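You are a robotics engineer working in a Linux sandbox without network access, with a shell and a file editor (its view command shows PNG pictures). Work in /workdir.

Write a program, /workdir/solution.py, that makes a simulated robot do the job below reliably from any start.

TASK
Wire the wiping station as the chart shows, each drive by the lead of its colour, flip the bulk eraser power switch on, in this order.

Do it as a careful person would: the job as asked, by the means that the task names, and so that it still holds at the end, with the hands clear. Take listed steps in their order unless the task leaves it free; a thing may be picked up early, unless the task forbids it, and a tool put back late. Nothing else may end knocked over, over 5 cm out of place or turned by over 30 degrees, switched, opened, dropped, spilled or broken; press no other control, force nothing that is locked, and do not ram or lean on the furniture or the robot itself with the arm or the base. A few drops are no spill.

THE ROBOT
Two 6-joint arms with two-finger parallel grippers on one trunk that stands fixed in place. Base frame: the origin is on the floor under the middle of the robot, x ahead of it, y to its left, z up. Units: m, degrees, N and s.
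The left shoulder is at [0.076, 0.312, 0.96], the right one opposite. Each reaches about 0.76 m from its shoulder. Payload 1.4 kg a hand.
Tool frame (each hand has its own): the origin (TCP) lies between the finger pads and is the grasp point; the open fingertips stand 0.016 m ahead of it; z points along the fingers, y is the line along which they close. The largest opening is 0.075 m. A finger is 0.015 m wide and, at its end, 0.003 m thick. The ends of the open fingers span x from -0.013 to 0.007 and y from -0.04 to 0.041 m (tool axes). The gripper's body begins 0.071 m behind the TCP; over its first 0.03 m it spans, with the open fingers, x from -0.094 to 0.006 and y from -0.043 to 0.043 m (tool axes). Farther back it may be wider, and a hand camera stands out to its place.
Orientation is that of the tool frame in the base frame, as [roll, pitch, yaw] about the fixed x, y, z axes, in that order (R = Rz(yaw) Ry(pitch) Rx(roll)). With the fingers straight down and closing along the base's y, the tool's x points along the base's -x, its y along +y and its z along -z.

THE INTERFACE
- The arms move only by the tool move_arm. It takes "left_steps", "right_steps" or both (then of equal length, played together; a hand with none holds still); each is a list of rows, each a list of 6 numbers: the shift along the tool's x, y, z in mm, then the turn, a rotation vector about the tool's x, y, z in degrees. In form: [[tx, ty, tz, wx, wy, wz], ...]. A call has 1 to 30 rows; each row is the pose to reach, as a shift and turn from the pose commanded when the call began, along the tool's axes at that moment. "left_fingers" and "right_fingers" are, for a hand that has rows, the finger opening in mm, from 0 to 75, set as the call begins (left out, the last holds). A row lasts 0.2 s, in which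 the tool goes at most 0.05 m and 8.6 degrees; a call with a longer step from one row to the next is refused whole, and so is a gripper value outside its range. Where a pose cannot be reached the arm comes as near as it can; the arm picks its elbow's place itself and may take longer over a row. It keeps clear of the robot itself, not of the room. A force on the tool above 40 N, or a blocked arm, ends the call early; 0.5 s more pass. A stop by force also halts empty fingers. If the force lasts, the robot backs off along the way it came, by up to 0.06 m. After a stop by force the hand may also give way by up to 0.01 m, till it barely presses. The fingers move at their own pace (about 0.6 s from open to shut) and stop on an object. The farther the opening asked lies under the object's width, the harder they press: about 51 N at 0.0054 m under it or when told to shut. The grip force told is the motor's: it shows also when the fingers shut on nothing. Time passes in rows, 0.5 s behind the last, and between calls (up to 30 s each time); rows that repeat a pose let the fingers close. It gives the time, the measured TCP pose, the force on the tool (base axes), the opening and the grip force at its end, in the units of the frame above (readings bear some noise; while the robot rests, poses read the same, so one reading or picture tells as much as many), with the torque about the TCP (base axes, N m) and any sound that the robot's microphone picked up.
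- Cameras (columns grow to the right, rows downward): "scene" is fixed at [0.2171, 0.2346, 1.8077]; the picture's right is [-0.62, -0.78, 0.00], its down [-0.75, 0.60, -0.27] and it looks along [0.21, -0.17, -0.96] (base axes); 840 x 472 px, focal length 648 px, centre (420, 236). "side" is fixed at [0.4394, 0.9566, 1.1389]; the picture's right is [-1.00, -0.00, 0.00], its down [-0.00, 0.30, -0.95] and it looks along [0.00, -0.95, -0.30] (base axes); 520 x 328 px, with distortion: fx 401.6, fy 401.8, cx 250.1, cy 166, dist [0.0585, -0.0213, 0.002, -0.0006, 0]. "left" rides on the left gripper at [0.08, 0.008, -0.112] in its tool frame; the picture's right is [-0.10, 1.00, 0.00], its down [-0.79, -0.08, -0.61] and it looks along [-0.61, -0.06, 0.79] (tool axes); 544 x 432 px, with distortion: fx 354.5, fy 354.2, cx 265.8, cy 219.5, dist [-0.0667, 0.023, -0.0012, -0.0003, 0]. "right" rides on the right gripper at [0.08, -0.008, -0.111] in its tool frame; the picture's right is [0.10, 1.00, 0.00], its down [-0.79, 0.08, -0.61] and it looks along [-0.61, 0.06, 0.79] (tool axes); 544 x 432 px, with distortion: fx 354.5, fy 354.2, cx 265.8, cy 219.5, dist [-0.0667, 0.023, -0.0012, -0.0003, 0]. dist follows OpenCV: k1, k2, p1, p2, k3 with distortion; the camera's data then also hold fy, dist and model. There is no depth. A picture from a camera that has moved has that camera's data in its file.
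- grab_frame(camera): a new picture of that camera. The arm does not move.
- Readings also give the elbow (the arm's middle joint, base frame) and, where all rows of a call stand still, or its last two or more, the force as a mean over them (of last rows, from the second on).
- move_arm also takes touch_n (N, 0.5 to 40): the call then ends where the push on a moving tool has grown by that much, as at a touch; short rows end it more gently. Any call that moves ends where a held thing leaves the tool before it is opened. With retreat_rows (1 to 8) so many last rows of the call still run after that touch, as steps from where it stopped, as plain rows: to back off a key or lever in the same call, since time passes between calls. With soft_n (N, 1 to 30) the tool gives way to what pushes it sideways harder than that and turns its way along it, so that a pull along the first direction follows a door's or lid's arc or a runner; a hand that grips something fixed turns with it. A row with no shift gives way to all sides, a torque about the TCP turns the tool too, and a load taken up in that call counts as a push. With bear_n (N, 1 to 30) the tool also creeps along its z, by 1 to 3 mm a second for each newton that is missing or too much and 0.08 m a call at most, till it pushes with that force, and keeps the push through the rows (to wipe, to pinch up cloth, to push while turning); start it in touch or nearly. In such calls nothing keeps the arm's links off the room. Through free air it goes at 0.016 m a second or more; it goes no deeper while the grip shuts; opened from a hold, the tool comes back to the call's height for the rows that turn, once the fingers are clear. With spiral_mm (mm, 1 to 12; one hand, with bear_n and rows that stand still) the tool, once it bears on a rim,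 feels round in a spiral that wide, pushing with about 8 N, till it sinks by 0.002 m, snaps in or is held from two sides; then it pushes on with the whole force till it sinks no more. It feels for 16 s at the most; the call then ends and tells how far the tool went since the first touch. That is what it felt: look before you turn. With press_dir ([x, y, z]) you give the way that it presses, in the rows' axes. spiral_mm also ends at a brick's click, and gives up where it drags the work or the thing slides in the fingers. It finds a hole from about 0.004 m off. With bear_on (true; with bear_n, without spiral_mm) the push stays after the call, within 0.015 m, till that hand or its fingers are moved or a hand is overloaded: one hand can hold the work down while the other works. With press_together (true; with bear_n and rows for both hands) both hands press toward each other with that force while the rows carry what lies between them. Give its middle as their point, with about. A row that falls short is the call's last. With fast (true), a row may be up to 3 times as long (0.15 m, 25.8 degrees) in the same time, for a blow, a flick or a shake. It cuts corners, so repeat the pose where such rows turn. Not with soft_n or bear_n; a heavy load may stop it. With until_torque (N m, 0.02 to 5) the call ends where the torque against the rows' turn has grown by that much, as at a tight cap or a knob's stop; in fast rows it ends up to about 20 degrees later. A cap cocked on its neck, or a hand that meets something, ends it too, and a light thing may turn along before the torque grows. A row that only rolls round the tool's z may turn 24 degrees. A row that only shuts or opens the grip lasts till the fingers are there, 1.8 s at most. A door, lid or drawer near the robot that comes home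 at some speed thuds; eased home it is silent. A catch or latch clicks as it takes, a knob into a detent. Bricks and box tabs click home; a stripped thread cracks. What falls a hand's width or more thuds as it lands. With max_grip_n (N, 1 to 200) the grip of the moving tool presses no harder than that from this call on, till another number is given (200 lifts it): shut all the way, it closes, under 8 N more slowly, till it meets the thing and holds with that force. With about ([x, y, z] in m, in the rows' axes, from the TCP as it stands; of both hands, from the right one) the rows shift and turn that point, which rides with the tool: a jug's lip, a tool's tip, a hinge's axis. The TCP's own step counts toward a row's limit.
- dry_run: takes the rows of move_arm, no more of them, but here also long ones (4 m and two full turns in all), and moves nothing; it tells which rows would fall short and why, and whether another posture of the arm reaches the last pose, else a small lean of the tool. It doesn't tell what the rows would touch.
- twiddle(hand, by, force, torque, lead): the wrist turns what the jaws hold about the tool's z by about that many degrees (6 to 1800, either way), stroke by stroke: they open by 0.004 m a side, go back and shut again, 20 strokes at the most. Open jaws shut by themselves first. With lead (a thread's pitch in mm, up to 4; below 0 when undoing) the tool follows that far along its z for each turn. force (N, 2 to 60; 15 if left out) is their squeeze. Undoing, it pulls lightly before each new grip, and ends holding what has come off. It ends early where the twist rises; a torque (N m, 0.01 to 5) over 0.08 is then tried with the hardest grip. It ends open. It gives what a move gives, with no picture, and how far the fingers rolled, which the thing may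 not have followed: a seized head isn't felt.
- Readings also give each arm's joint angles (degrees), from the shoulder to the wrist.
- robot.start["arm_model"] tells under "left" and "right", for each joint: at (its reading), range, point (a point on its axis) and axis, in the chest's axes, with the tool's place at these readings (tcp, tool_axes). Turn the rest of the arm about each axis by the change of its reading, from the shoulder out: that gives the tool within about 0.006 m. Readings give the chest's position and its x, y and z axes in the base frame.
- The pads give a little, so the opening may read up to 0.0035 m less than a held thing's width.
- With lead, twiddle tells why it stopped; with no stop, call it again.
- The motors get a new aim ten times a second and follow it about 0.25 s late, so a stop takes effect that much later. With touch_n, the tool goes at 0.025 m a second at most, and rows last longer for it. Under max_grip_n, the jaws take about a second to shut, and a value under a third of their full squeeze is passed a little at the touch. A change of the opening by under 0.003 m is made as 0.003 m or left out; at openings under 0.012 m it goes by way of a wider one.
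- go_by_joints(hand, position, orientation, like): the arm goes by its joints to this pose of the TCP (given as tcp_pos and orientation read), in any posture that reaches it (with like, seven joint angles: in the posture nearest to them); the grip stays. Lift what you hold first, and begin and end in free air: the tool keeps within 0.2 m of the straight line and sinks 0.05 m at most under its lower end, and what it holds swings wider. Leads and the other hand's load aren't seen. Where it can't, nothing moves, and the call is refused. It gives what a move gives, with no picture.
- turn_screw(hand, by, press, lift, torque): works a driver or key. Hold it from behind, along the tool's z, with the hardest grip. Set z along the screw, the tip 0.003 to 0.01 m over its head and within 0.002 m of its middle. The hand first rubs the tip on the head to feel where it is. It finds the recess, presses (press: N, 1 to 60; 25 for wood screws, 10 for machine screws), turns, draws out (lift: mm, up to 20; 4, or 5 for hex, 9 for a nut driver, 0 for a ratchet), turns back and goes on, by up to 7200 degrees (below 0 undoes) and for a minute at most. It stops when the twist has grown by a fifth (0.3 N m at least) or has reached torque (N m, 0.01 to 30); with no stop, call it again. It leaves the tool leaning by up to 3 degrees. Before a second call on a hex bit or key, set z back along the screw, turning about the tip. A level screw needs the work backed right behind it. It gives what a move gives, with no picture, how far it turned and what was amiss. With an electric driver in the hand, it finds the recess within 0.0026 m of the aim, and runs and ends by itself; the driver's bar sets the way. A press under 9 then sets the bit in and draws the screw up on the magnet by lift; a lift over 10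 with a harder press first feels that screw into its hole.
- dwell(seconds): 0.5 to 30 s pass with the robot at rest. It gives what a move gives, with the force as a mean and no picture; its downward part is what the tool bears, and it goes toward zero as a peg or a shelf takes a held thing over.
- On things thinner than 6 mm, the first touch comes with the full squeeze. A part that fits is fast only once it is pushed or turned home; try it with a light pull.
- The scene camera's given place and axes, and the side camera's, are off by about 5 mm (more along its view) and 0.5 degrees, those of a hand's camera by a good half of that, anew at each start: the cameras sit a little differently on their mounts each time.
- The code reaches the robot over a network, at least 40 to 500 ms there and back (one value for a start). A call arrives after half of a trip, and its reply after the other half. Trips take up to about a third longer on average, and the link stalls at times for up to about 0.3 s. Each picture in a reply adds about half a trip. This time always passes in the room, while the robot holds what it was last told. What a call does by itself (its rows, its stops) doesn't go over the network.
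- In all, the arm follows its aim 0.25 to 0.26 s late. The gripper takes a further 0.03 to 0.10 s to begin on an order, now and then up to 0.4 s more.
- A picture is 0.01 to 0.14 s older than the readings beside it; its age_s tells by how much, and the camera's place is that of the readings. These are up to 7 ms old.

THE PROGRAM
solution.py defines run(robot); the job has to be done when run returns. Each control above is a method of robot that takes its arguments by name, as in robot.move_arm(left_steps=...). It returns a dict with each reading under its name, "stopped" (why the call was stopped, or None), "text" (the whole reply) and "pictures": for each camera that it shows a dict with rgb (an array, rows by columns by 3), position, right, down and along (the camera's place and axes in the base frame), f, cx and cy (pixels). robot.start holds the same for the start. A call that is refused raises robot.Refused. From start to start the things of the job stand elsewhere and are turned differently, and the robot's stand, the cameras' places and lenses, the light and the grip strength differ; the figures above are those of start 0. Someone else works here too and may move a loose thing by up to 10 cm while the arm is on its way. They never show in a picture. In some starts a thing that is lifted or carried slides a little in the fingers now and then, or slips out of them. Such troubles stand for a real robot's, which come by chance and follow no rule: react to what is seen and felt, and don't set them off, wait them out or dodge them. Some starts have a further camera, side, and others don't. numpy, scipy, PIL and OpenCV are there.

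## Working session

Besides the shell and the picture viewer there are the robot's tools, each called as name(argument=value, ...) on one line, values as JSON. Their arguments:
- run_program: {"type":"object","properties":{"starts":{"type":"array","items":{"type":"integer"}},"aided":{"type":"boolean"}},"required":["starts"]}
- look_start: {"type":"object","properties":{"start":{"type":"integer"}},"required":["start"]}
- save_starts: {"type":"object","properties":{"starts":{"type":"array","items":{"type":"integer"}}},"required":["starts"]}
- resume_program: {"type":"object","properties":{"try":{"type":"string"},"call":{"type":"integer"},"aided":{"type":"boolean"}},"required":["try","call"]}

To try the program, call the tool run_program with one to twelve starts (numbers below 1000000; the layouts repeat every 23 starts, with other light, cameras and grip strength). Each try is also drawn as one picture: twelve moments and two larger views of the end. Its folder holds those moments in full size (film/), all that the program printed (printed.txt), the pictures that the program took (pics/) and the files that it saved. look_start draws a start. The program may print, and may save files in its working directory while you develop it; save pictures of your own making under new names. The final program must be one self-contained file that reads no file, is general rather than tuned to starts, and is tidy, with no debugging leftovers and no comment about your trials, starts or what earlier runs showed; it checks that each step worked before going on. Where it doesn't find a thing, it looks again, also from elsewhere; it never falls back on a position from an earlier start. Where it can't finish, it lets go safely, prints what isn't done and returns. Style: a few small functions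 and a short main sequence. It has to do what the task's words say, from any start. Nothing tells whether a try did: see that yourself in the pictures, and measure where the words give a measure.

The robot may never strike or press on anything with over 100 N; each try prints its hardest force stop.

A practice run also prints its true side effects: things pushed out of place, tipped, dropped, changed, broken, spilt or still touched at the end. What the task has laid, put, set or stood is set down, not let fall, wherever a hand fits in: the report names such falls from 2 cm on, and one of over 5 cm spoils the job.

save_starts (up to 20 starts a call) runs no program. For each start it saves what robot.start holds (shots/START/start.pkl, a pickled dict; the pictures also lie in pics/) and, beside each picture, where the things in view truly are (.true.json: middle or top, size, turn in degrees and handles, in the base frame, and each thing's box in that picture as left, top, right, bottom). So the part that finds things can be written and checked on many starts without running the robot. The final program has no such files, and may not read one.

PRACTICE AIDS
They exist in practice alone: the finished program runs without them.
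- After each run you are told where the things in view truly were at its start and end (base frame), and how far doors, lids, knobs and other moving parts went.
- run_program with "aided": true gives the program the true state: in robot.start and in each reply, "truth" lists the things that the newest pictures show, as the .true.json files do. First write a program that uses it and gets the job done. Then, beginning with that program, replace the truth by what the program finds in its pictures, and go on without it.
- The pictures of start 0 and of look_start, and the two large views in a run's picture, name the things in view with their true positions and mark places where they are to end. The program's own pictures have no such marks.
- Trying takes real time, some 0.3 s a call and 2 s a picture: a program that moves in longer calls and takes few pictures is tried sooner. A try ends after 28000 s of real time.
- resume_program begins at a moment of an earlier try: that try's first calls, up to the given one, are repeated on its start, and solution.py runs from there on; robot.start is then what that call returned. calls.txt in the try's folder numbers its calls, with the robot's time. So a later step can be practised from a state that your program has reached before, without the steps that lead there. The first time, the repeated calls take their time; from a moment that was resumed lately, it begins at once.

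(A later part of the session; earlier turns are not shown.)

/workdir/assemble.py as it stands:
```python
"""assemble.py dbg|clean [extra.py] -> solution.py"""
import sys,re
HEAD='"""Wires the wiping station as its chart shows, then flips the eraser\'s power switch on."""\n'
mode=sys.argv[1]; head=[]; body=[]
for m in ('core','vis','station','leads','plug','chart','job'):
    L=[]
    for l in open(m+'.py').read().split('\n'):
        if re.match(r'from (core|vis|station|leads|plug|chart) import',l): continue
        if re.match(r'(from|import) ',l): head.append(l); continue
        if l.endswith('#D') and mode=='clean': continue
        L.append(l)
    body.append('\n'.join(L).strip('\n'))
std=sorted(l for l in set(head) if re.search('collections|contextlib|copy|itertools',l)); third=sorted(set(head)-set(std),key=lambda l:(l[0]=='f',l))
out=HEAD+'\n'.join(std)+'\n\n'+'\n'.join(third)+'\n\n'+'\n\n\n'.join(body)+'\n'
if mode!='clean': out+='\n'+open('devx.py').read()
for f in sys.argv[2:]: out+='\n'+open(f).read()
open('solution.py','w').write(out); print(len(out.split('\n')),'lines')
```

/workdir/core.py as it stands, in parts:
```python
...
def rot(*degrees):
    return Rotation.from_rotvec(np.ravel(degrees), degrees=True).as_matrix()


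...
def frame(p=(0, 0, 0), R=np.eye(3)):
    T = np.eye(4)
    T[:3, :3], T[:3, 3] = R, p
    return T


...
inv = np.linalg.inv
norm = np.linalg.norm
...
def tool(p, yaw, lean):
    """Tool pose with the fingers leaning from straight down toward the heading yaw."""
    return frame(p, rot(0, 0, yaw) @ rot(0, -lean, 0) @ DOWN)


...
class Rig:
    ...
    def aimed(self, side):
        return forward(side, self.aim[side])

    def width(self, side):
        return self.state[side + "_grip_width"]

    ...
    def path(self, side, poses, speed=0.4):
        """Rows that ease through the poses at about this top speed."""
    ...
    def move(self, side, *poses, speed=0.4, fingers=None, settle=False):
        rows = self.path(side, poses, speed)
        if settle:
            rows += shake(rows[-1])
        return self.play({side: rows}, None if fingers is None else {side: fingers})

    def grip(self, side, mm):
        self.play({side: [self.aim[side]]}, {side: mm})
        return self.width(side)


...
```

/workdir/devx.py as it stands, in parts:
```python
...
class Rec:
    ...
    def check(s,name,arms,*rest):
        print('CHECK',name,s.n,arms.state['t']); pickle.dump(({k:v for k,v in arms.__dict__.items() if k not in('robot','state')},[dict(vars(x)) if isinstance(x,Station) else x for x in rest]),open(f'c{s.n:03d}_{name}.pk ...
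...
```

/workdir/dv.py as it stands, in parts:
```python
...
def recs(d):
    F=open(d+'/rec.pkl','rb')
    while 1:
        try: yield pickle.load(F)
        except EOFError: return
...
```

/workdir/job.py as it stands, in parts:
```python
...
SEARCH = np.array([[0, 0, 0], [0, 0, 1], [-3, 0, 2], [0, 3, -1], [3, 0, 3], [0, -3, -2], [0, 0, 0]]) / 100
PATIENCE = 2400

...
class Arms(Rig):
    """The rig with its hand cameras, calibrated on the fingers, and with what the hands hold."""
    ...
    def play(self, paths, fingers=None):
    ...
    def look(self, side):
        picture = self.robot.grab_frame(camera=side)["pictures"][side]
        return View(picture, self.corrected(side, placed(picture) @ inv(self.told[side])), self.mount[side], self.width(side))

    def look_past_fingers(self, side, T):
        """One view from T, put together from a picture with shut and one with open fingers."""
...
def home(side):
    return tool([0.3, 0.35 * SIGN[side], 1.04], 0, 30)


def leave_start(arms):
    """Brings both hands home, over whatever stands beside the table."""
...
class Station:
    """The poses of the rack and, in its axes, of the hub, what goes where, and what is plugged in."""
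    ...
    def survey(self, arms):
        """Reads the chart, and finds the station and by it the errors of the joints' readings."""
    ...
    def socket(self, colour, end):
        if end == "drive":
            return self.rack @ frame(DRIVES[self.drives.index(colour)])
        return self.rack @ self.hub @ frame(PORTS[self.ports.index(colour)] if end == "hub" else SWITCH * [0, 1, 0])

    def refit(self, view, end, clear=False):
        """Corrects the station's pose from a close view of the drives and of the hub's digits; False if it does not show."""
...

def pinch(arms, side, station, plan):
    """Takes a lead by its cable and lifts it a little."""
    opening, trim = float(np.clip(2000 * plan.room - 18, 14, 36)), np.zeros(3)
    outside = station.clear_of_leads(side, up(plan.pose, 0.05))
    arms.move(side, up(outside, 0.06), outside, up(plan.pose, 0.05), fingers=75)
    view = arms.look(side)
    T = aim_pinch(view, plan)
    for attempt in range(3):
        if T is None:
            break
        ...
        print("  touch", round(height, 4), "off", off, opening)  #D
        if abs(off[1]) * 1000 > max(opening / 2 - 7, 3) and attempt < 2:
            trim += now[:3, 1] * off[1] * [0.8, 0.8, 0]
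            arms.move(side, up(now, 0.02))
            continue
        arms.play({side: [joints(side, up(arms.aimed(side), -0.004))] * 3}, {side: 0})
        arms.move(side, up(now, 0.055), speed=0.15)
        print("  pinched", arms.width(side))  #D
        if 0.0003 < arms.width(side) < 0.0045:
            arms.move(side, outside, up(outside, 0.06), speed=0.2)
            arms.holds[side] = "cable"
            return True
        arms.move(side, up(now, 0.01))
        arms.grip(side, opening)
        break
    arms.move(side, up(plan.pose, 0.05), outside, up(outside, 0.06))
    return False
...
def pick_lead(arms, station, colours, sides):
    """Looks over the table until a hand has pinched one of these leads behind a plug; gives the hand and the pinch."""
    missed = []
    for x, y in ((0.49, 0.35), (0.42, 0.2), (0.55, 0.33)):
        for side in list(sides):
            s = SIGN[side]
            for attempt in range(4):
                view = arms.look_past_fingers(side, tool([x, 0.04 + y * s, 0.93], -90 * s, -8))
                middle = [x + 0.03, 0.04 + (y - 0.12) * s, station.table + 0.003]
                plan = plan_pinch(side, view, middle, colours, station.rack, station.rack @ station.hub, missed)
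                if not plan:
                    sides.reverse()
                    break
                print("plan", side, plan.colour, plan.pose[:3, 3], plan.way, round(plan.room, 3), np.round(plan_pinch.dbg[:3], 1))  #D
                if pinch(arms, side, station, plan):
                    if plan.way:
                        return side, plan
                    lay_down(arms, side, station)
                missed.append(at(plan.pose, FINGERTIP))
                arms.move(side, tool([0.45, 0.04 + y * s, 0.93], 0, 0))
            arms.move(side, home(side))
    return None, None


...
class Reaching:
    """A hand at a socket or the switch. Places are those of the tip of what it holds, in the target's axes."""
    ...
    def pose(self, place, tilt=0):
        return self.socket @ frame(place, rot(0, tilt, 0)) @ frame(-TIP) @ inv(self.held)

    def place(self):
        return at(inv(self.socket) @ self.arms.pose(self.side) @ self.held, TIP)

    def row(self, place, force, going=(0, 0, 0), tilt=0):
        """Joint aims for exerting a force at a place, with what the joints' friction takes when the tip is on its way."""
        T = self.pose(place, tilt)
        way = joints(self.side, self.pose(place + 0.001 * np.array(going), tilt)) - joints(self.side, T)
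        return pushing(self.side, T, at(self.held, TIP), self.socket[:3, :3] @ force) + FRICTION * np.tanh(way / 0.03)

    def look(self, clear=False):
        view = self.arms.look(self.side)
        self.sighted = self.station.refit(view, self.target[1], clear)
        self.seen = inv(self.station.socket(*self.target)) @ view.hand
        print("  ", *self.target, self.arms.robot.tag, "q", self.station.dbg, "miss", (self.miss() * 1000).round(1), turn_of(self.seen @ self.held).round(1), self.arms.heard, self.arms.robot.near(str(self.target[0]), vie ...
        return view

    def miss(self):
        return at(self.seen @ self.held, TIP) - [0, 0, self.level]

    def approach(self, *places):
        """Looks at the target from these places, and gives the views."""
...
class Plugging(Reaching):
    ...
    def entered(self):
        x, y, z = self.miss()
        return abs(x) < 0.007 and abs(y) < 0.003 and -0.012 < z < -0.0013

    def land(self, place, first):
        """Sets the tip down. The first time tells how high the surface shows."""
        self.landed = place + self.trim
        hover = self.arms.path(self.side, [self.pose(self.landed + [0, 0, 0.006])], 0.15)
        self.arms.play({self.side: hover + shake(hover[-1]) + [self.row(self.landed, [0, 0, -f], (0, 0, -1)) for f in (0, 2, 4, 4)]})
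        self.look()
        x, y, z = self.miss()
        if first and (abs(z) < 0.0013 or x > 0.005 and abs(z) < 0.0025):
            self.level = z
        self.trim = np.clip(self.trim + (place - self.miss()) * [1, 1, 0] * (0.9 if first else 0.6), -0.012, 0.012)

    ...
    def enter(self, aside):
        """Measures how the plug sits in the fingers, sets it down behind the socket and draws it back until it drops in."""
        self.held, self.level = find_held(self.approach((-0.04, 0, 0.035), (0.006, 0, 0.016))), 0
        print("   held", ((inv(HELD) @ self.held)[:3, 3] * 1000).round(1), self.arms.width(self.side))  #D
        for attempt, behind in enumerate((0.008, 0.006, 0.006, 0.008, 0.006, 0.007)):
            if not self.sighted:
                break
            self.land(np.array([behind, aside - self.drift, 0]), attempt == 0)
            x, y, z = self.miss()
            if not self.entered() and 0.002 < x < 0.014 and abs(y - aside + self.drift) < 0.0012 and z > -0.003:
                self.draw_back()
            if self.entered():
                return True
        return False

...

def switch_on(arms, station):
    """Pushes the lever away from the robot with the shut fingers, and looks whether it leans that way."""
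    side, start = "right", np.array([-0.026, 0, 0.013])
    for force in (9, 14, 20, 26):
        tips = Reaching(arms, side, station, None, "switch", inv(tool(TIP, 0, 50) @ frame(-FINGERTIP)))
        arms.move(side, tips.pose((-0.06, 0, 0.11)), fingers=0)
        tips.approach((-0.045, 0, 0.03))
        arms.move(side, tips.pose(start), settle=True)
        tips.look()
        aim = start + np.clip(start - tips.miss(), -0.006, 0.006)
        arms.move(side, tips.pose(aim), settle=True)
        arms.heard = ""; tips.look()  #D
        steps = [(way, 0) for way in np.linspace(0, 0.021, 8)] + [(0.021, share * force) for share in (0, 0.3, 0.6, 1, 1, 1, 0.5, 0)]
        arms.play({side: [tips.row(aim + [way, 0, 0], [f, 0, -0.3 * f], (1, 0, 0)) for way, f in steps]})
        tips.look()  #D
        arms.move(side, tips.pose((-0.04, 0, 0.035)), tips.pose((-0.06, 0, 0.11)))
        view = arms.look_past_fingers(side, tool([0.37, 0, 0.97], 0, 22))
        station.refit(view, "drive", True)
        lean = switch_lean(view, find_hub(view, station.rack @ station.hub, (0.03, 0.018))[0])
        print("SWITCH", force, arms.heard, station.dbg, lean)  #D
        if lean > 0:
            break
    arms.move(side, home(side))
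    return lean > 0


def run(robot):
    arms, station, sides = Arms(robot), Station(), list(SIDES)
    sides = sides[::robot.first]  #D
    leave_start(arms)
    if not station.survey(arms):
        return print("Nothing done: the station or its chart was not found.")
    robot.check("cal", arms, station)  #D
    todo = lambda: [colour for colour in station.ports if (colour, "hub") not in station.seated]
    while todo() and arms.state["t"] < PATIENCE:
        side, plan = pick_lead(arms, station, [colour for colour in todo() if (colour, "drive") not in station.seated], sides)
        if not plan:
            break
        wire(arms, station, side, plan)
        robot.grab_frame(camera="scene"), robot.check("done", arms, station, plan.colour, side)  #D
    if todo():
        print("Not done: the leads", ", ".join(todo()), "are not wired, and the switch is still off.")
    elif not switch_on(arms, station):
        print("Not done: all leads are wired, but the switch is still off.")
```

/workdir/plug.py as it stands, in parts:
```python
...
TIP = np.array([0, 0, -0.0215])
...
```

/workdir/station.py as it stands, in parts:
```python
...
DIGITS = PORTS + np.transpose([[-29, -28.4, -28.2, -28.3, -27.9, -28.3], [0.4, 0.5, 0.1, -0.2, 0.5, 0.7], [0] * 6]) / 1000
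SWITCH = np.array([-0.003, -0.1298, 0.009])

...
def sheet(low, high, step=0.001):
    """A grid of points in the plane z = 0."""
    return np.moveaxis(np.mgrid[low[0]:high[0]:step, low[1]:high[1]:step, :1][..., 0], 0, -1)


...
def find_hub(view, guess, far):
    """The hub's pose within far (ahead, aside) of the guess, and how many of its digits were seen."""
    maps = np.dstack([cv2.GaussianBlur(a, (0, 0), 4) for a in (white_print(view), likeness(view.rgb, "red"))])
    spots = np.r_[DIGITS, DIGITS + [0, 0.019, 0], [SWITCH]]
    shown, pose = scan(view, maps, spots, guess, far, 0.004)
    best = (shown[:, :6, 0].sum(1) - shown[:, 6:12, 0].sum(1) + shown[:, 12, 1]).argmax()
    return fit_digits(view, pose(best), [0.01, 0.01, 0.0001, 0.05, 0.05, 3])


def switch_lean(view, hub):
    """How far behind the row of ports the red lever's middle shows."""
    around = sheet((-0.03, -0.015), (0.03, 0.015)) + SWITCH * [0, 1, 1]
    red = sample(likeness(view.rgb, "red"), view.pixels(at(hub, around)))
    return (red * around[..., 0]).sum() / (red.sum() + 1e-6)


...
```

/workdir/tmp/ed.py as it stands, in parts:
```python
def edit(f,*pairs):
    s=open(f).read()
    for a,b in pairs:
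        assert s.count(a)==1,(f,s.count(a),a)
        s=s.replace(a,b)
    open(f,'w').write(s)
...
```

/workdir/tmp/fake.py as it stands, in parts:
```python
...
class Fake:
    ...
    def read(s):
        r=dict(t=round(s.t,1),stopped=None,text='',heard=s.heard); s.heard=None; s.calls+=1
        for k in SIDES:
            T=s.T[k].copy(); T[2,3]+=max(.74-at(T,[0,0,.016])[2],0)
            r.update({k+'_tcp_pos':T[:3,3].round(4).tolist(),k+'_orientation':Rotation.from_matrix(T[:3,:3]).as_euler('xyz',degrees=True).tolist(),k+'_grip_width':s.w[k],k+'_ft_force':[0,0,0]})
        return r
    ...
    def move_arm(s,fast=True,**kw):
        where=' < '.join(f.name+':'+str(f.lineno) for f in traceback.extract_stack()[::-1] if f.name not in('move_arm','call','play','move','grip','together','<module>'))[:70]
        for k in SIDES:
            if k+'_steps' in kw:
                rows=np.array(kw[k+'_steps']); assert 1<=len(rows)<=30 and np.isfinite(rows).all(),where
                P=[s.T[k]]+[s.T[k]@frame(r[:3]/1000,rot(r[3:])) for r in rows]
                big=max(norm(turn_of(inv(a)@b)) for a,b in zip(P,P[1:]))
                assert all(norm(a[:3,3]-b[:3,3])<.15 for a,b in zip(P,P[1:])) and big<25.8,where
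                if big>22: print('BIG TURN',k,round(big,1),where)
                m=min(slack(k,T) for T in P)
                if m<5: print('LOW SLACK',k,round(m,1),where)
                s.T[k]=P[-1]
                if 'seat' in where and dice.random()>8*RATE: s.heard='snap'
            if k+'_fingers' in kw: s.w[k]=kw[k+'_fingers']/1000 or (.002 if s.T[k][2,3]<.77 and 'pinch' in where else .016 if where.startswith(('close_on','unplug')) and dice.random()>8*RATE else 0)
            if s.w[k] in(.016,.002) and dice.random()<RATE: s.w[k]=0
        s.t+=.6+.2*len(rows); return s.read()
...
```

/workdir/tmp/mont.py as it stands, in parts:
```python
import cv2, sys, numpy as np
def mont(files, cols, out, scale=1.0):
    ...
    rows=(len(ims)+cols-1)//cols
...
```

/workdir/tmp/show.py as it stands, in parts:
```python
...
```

View /workdir/tmp/a.png

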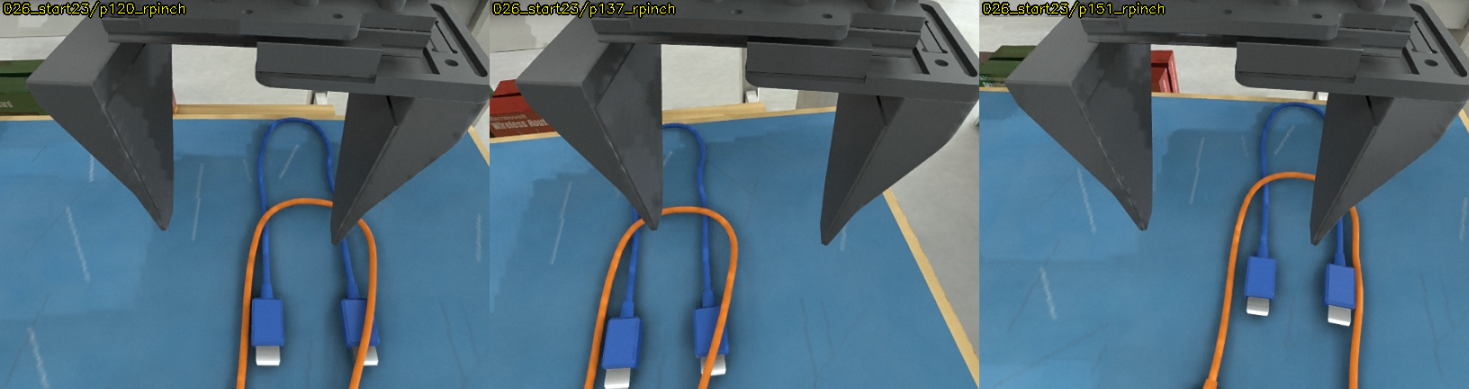

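```bash
cd /workdir && cat > tmp/mv.py <<'E'
import sys,re; sys.path.insert(0,'/workdir')
from dv import *
for d in sys.argv[1:]:
    L=open(d+'/log.txt').read().split('\n'); first={}; n=0
    for l in L:
        m=re.match(r'  #(\d+) ',l)
        if m: n=int(m[1])
        if l.startswith('plan'): first.setdefault(l.split()[2],n)
    P={}; out=[]
    for n,(name,k,r) in enumerate(recs(d)):
        tr=r.get('truth') or []; tr=tr['things'] if isinstance(tr,dict) else tr
        for t in tr:
            if t['name'].endswith('lead'):
                c=t['name'].split()[0]
                if n<=first.get(c,999)+3:
                    p=np.array(t['centre'])
                    if c in P and norm(p-P[c])>.006: out.append(f"{c}#{n}(plan {first.get(c)}) {((p-P[c])*1000).round()}")
                    P[c]=p
    caught={}; sl=[]
    for l in L:
        if l.startswith('CAUGHT'): m=re.search(r'\[(.*?)\] \d+_(.)',l); caught[m[2]]=np.array(m[1].split(),float)+[-2,0,-2.3]
        m=re.search(r' \d+_(.)enter',l)
        if m: s=m[1]
        if l.startswith('   held'): h=np.array(re.search(r'\[(.*?)\]',l)[1].split(),float); sl.append((h-caught[s])[[0,2]].round(1))
    print(d,out,[tuple(map(float,x)) for x in sl if abs(x[0])>2.5 or abs(x[1])>.9])
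E
python3 tmp/mv.py runs/026_start*
```

```text
runs/026_start15 [] [(3.0, 0.0), (4.0, -0.6), (3.0, 0.0), (3.0, 0.0)]
runs/026_start16 [] [(4.0, -0.6), (9.0, -0.9), (3.0, -0.3)]
runs/026_start17 [] []
runs/026_start18 [] []
runs/026_start19 [] [(-4.0, 0.6)]
runs/026_start20 [] []
runs/026_start21 ['red#314(plan 368) [ 2.  0. 15.]', 'red#315(plan 368) [-11.   1.  29.]', 'red#316(plan 368) [-13. -16.  73.]', 'red#317(plan 368) [ -78. -319.  125.]', 'red#318(plan 368) [-36. -66. -14.]', 'red#319(plan 368) [ 8. 12.  1.]', 'red#321(plan 368) [-6. -6. -2.]', 'red#326(plan 368) [ 37. -40. -69.]', 'red#327(plan 368) [  15.  -58. -140.]'] [(10.0, 1.5), (-3.0, -0.3)]
runs/026_start22 [] []
runs/026_start23 [] [(-11.0, 1.8), (5.0, 0.9), (3.0, -0.0)]
runs/026_start31 ['orange#156(plan 224) [-6.  3.  8.]', 'orange#157(plan 224) [44. -4. 48.]', 'orange#158(plan 224) [-52. 188. -29.]', 'orange#220(plan 224) [-12. -30. -13.]'] [(5.0, 0.6)]
runs/026_start32 [] [(-4.0, 2.4)]
runs/026_start36 [] [(-6.0, 1.2), (3.0, 0.3)]
```

```bash
cd /workdir && ls runs/026_start31 | grep 'pick_leadA\|srun' | tr '\n' ' '; grep '^plan' runs/026_start31/log.txt; python3 tmp/show.py 3 0.9 runs/026_start31/p028_rpick_leadB.pkl runs/026_start31/p02[79]_rpick_leadB.pkl runs/026_start31/p14?_rpick_leadB.pkl runs/026_start31/p15?_rpinch.pkl runs/026_start31/p22?_?pick_leadB.pkl runs/026_start31/p22?_?pinch.pkl 2>&1 | tail -1; python3 tmp/show.py 3 0.9 $(ls runs/026_start31/p*_r{pick_leadB,pinch}.pkl | sort | head -6)
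```

```text
p027_rpick_leadA.pkl p144_srun.pkl p146_rpick_leadA.pkl p221_srun.pkl p223_rpick_leadA.pkl p287_srun.pkl p289_rpick_leadA.pkl p294_lpick_leadA.pkl p361_srun.pkl p363_lpick_leadA.pkl p421_srun.pkl p423_lpick_leadA.pkl p489_srun.pkl plan right blue [ 0.5953 -0.3214  0.7585] 0.08400000000000005 0.04 [  3.4 -64.9  20. ]
plan right white [ 0.379  -0.255   0.7581] 0.08000000000000004 0.036 [  6.9 -93.6   0. ]
plan right orange [ 0.439  -0.148   0.7581] 0.08000000000000004 0.04 [  7.3 134.8   0. ]
plan left yellow [0.362  0.364  0.7581] 0.08000000000000004 0.021 [  1.8 117.6   0. ]
plan left green [0.471  0.325  0.7581] 0.07800000000000004 0.04 [  2.4 103.7   0. ]
plan left red [0.5916 0.3583 0.7585] 0.08000000000000004 0.04 [ 3.4 77.5 20. ]
FileNotFoundError: [Errno 2] No such file or directory: 'runs/026_start31/p028_rpick_leadB.pkl'
```

View /workdir/tmp/a.png

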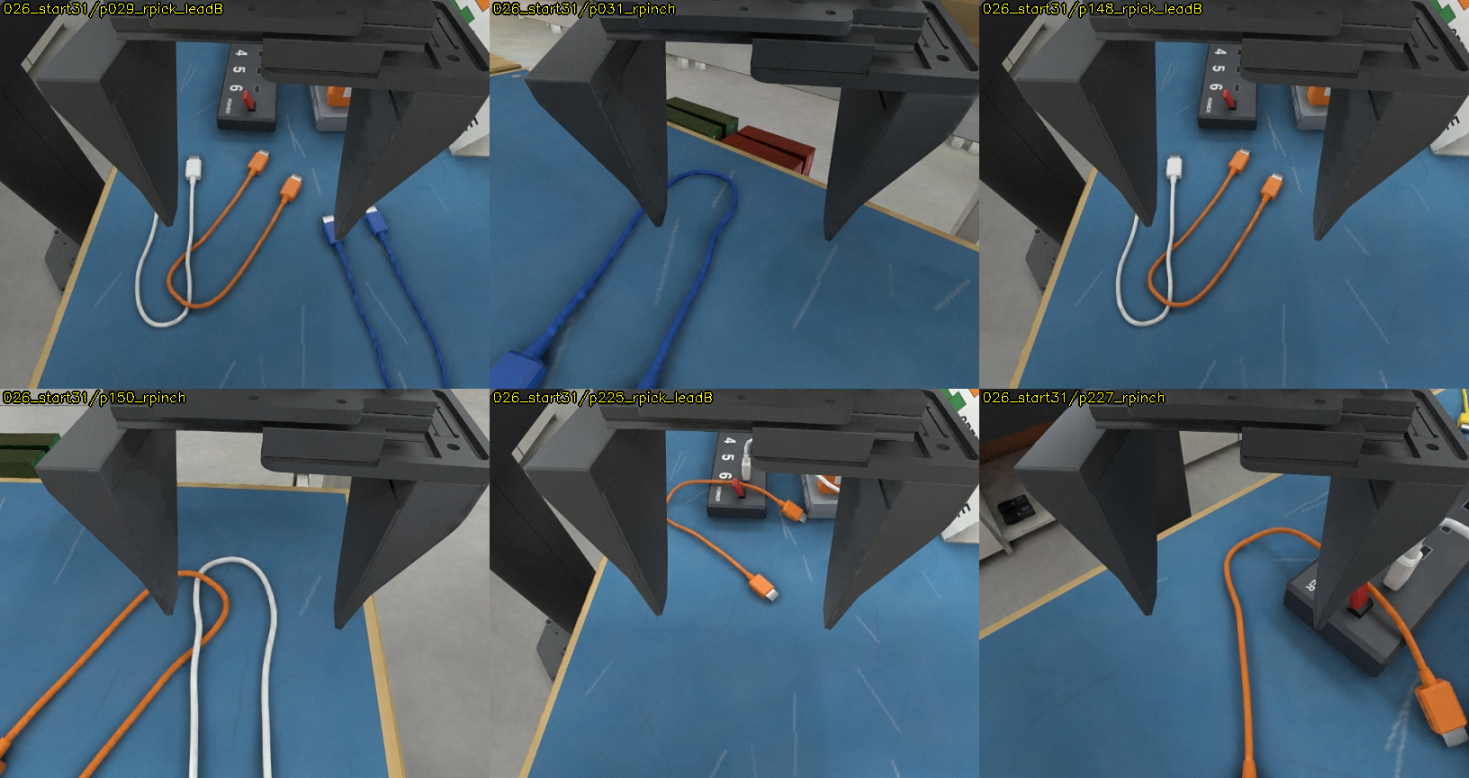

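```bash
cd /workdir && cat tmp/ed.py && python3 - <<'E'
import sys; sys.path.insert(0,'tmp')
from ed import *
edit('station.py',
("SWITCH = np.array([-0.003, -0.1298, 0.009])","SWITCH = np.array([-0.004, -0.1288, 0])"),
("DIGITS + [0, 0.019, 0], [SWITCH]]","DIGITS + [0, 0.019, 0], [SWITCH + [0, 0, 0.009]]]"),
("sheet((-0.03, -0.015), (0.03, 0.015)) + SWITCH * [0, 1, 1]","sheet((-0.03, -0.015), (0.03, 0.015)) + SWITCH + [0, 0, 0.009]"),
('''"""How far behind the row of ports the red lever's middle shows."""''','''"""How far behind its pivot the red lever's middle shows."""'''),
("    return (red * around[..., 0]).sum() / (red.sum() + 1e-6)","    return (red * (around - SWITCH)[..., 0]).sum() / (red.sum() + 1e-6)"))
edit('job.py',
("else SWITCH * [0, 1, 0])","else SWITCH)"),
("PATIENCE = 2400","PATIENCE = 2000"),
("def pinch(arms, side, station, plan):\n    \"\"\"Takes a lead by its cable and lifts it a little.\"\"\"","def pinch(arms, side, station, plan, thickest):\n    \"\"\"Takes a lead by its cable and lifts it a little; False if the fingers have none, or two.\"\"\""),
("if 0.0003 < arms.width(side) < 0.0045:","if 0.0003 < arms.width(side) < thickest:"),
("if pinch(arms, side, station, plan):","if pinch(arms, side, station, plan, min(0.0026 + 0.0002 * len(missed), 0.0045)):"),
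("""        hover = self.arms.path(self.side, [self.pose(self.landed + [0, 0, 0.006])], 0.15)
""","""        lift = [] if first else [self.pose(self.place() + [0, 0, 0.016])]
        hover = self.arms.path(self.side, lift + [self.pose(self.landed + [0, 0, 0.007])], 0.15)
"""),
("not self.entered() and 0.002 < x < 0.014","not self.entered() and -0.001 < x < 0.014"),
)
s=open('job.py').read(); a=s.index('def switch_on'); b=s.index('def run(robot)')
s=s[:a]+'''def tilt_lever(arms, side, station, swing, force):
    """Takes the switch's lever by its sides and tilts it over about its pivot, bearing on it so that the hub stays put."""
    hold = tool(rot(0, -25, 0) @ [0, 0, 0.017], 0, 55) @ frame([0.001, 0, -0.009])
    lever, start = Reaching(arms, side, station, None, "switch", inv(frame(TIP) @ hold)), np.array([-0.012, 0, 0.008])
    arms.move(side, lever.pose((-0.06, 0, 0.1)), fingers=30)
    lever.approach((-0.04, 0.02, 0.025))
    arms.move(side, lever.pose(start), settle=True)
    lever.look()
    aim = np.clip(start - lever.miss(), -0.006, 0.006)
    arms.move(side, lever.pose(aim), settle=True)
    arms.heard = ""; lever.look()  #D
    if 0.01 < arms.grip(side, 0) < 0.018:
        lever.look()  #D
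        steps = [(0, 0.5)] + [(angle, 1) for angle in np.linspace(0, swing, 10)] + [(swing, share) for share in (1, 0.5, 0, 0)]
        arms.play({side: [lever.row(aim, rot(0, angle - 25, 0) @ [0, 0, -share * force], tilt=angle) for angle, share in steps]})
        lever.look()  #D
    arms.grip(side, 30)
    arms.move(side, arms.aimed(side) @ frame([0, 0, -0.03]), lever.pose((-0.06, 0, 0.1)), speed=0.25)


def switch_on(arms, station, side="right"):
    """Flips the switch, and looks from above whether its lever leans away from the robot."""
    for swing, force in ((40, 8), (46, 14), (52, 20), (52, 8)):
        tilt_lever(arms, side, station, swing, force)
        view = arms.look_past_fingers(side, tool([0.37, 0, 0.97], 0, 22))
        station.refit(view, "hub", True)
        lean = switch_lean(view, find_hub(view, station.rack @ station.hub, (0.03, 0.018))[0])
        print("SWITCH", force, arms.heard, station.dbg, lean)  #D
        if lean > 0.002:
            break
    arms.move(side, home(side))
    return lean > 0.002


'''+s[b:]
open('job.py','w').write(s)
E
cat > tmp/xsw.py <<'E'
def job_run(robot):
    arms, station = Arms(robot), Station()
    leave_start(arms); station.survey(arms); robot.check("cal", arms, station)
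    print('RESULT',switch_on(arms, station))
E
python3 assemble.py dbg tmp/xsw.py; sed -i "s/where.startswith(('close_on','unplug'))/where.startswith(('close_on','unplug','tilt_lever'))/" tmp/fake.py; python3 tmp/fake.py 4 0 1 | tail -32 | cut -c1-160
```

```text
def edit(f,*pairs):
    s=open(f).read()
    for a,b in pairs:
        assert s.count(a)==1,(f,s.count(a),a)
        s=s.replace(a,b)
    open(f,'w').write(s)
def between(f,a,b,new):
    s=open(f).read(); i=s.index(a); j=s.index(b,i); open(f,'w').write(s[:i]+new+s[j:])
1356 lines
  sight [0.5874 0.0431 0.8385] [1.302  0.915  3.7619] 1
survey right [0.5867 0.0553 0.842 ] [0.0053 0.7009 8.408 ] ['red', 'yellow', 'green', 'blue', 'white', 'orange'] 1.1809124013575105 [-0.1064  0.0185 -0.0755] [-
  sight [0.5867 0.0553 0.842 ] [0.0053 0.7009 8.408 ] 1
  sight [0.5867 0.0553 0.842 ] [0.0053 0.7009 8.408 ] 1
CALIBRATED {'left': array([0., 0., 0., 0., 0., 0.]), 'right': array([0., 0., 0., 0., 0., 0.])} [0.5867 0.0553 0.842 ] [0.0053 0.7009 8.408 ] 1 6 ['yellow', 'blu
CHECK cal 25 27.2
   None switch 028_rtilt_lever q 0 miss [4. 0. 0.] [0. 0. 0.]  
   None switch 030_rtilt_lever q 0 miss [4. 0. 0.] [0. 0. 0.]  
   None switch 032_rtilt_lever q 0 miss [4. 0. 0.] [-0.  0.  0.]  
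   None switch 034_rtilt_lever q 0 miss [4. 0. 0.] [-0.  0.  0.]  
   None switch 036_rtilt_lever q 0 miss [4. 0. 0.] [ 0. 40. -0.]  
SWITCH 8  0 -0.0022335271297711785
   None switch 045_rtilt_lever q 0 miss [4. 0. 0.] [ 0. -0. -0.]  
   None switch 047_rtilt_lever q 0 miss [4. 0. 0.] [0. 0. 0.]  
   None switch 049_rtilt_lever q 0 miss [4. 0. 0.] [-0.  0.  0.]  
   None switch 051_rtilt_lever q 0 miss [4. 0. 0.] [ 0.  0. -0.]  
   None switch 053_rtilt_lever q 0 miss [4. 0. 0.] [ 0. 46. -0.]  
SWITCH 14  0 -0.0022335271297711785
   None switch 062_rtilt_lever q 0 miss [4. 0. 0.] [ 0.  0. -0.]  
   None switch 064_rtilt_lever q 0 miss [4. 0. 0.] [0. 0. 0.]  
   None switch 066_rtilt_lever q 0 miss [4. 0. 0.] [ 0.  0. -0.]  
   None switch 068_rtilt_lever q 0 miss [4. 0. 0.] [ 0.  0. -0.]  
   None switch 070_rtilt_lever q 0 miss [4. 0. 0.] [ 0. 52.  0.]  
SWITCH 20  0 -0.0022335271297711785
   None switch 079_rtilt_lever q 0 miss [4. 0. 0.] [ 0.  0. -0.]  
   None switch 081_rtilt_lever q 0 miss [4. 0. 0.] [0. 0. 0.]  
   None switch 083_rtilt_lever q 0 miss [4. 0. 0.] [ 0.  0. -0.]  
   None switch 085_rtilt_lever q 0 miss [4. 0. 0.] [ 0.  0. -0.]  
   None switch 087_rtilt_lever q 0 miss [4. 0. 0.] [ 0. 52.  0.]  
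SWITCH 8  0 -0.0022335271297711785
RESULT False
t 111.1999999999999 calls 56 pics 38
```

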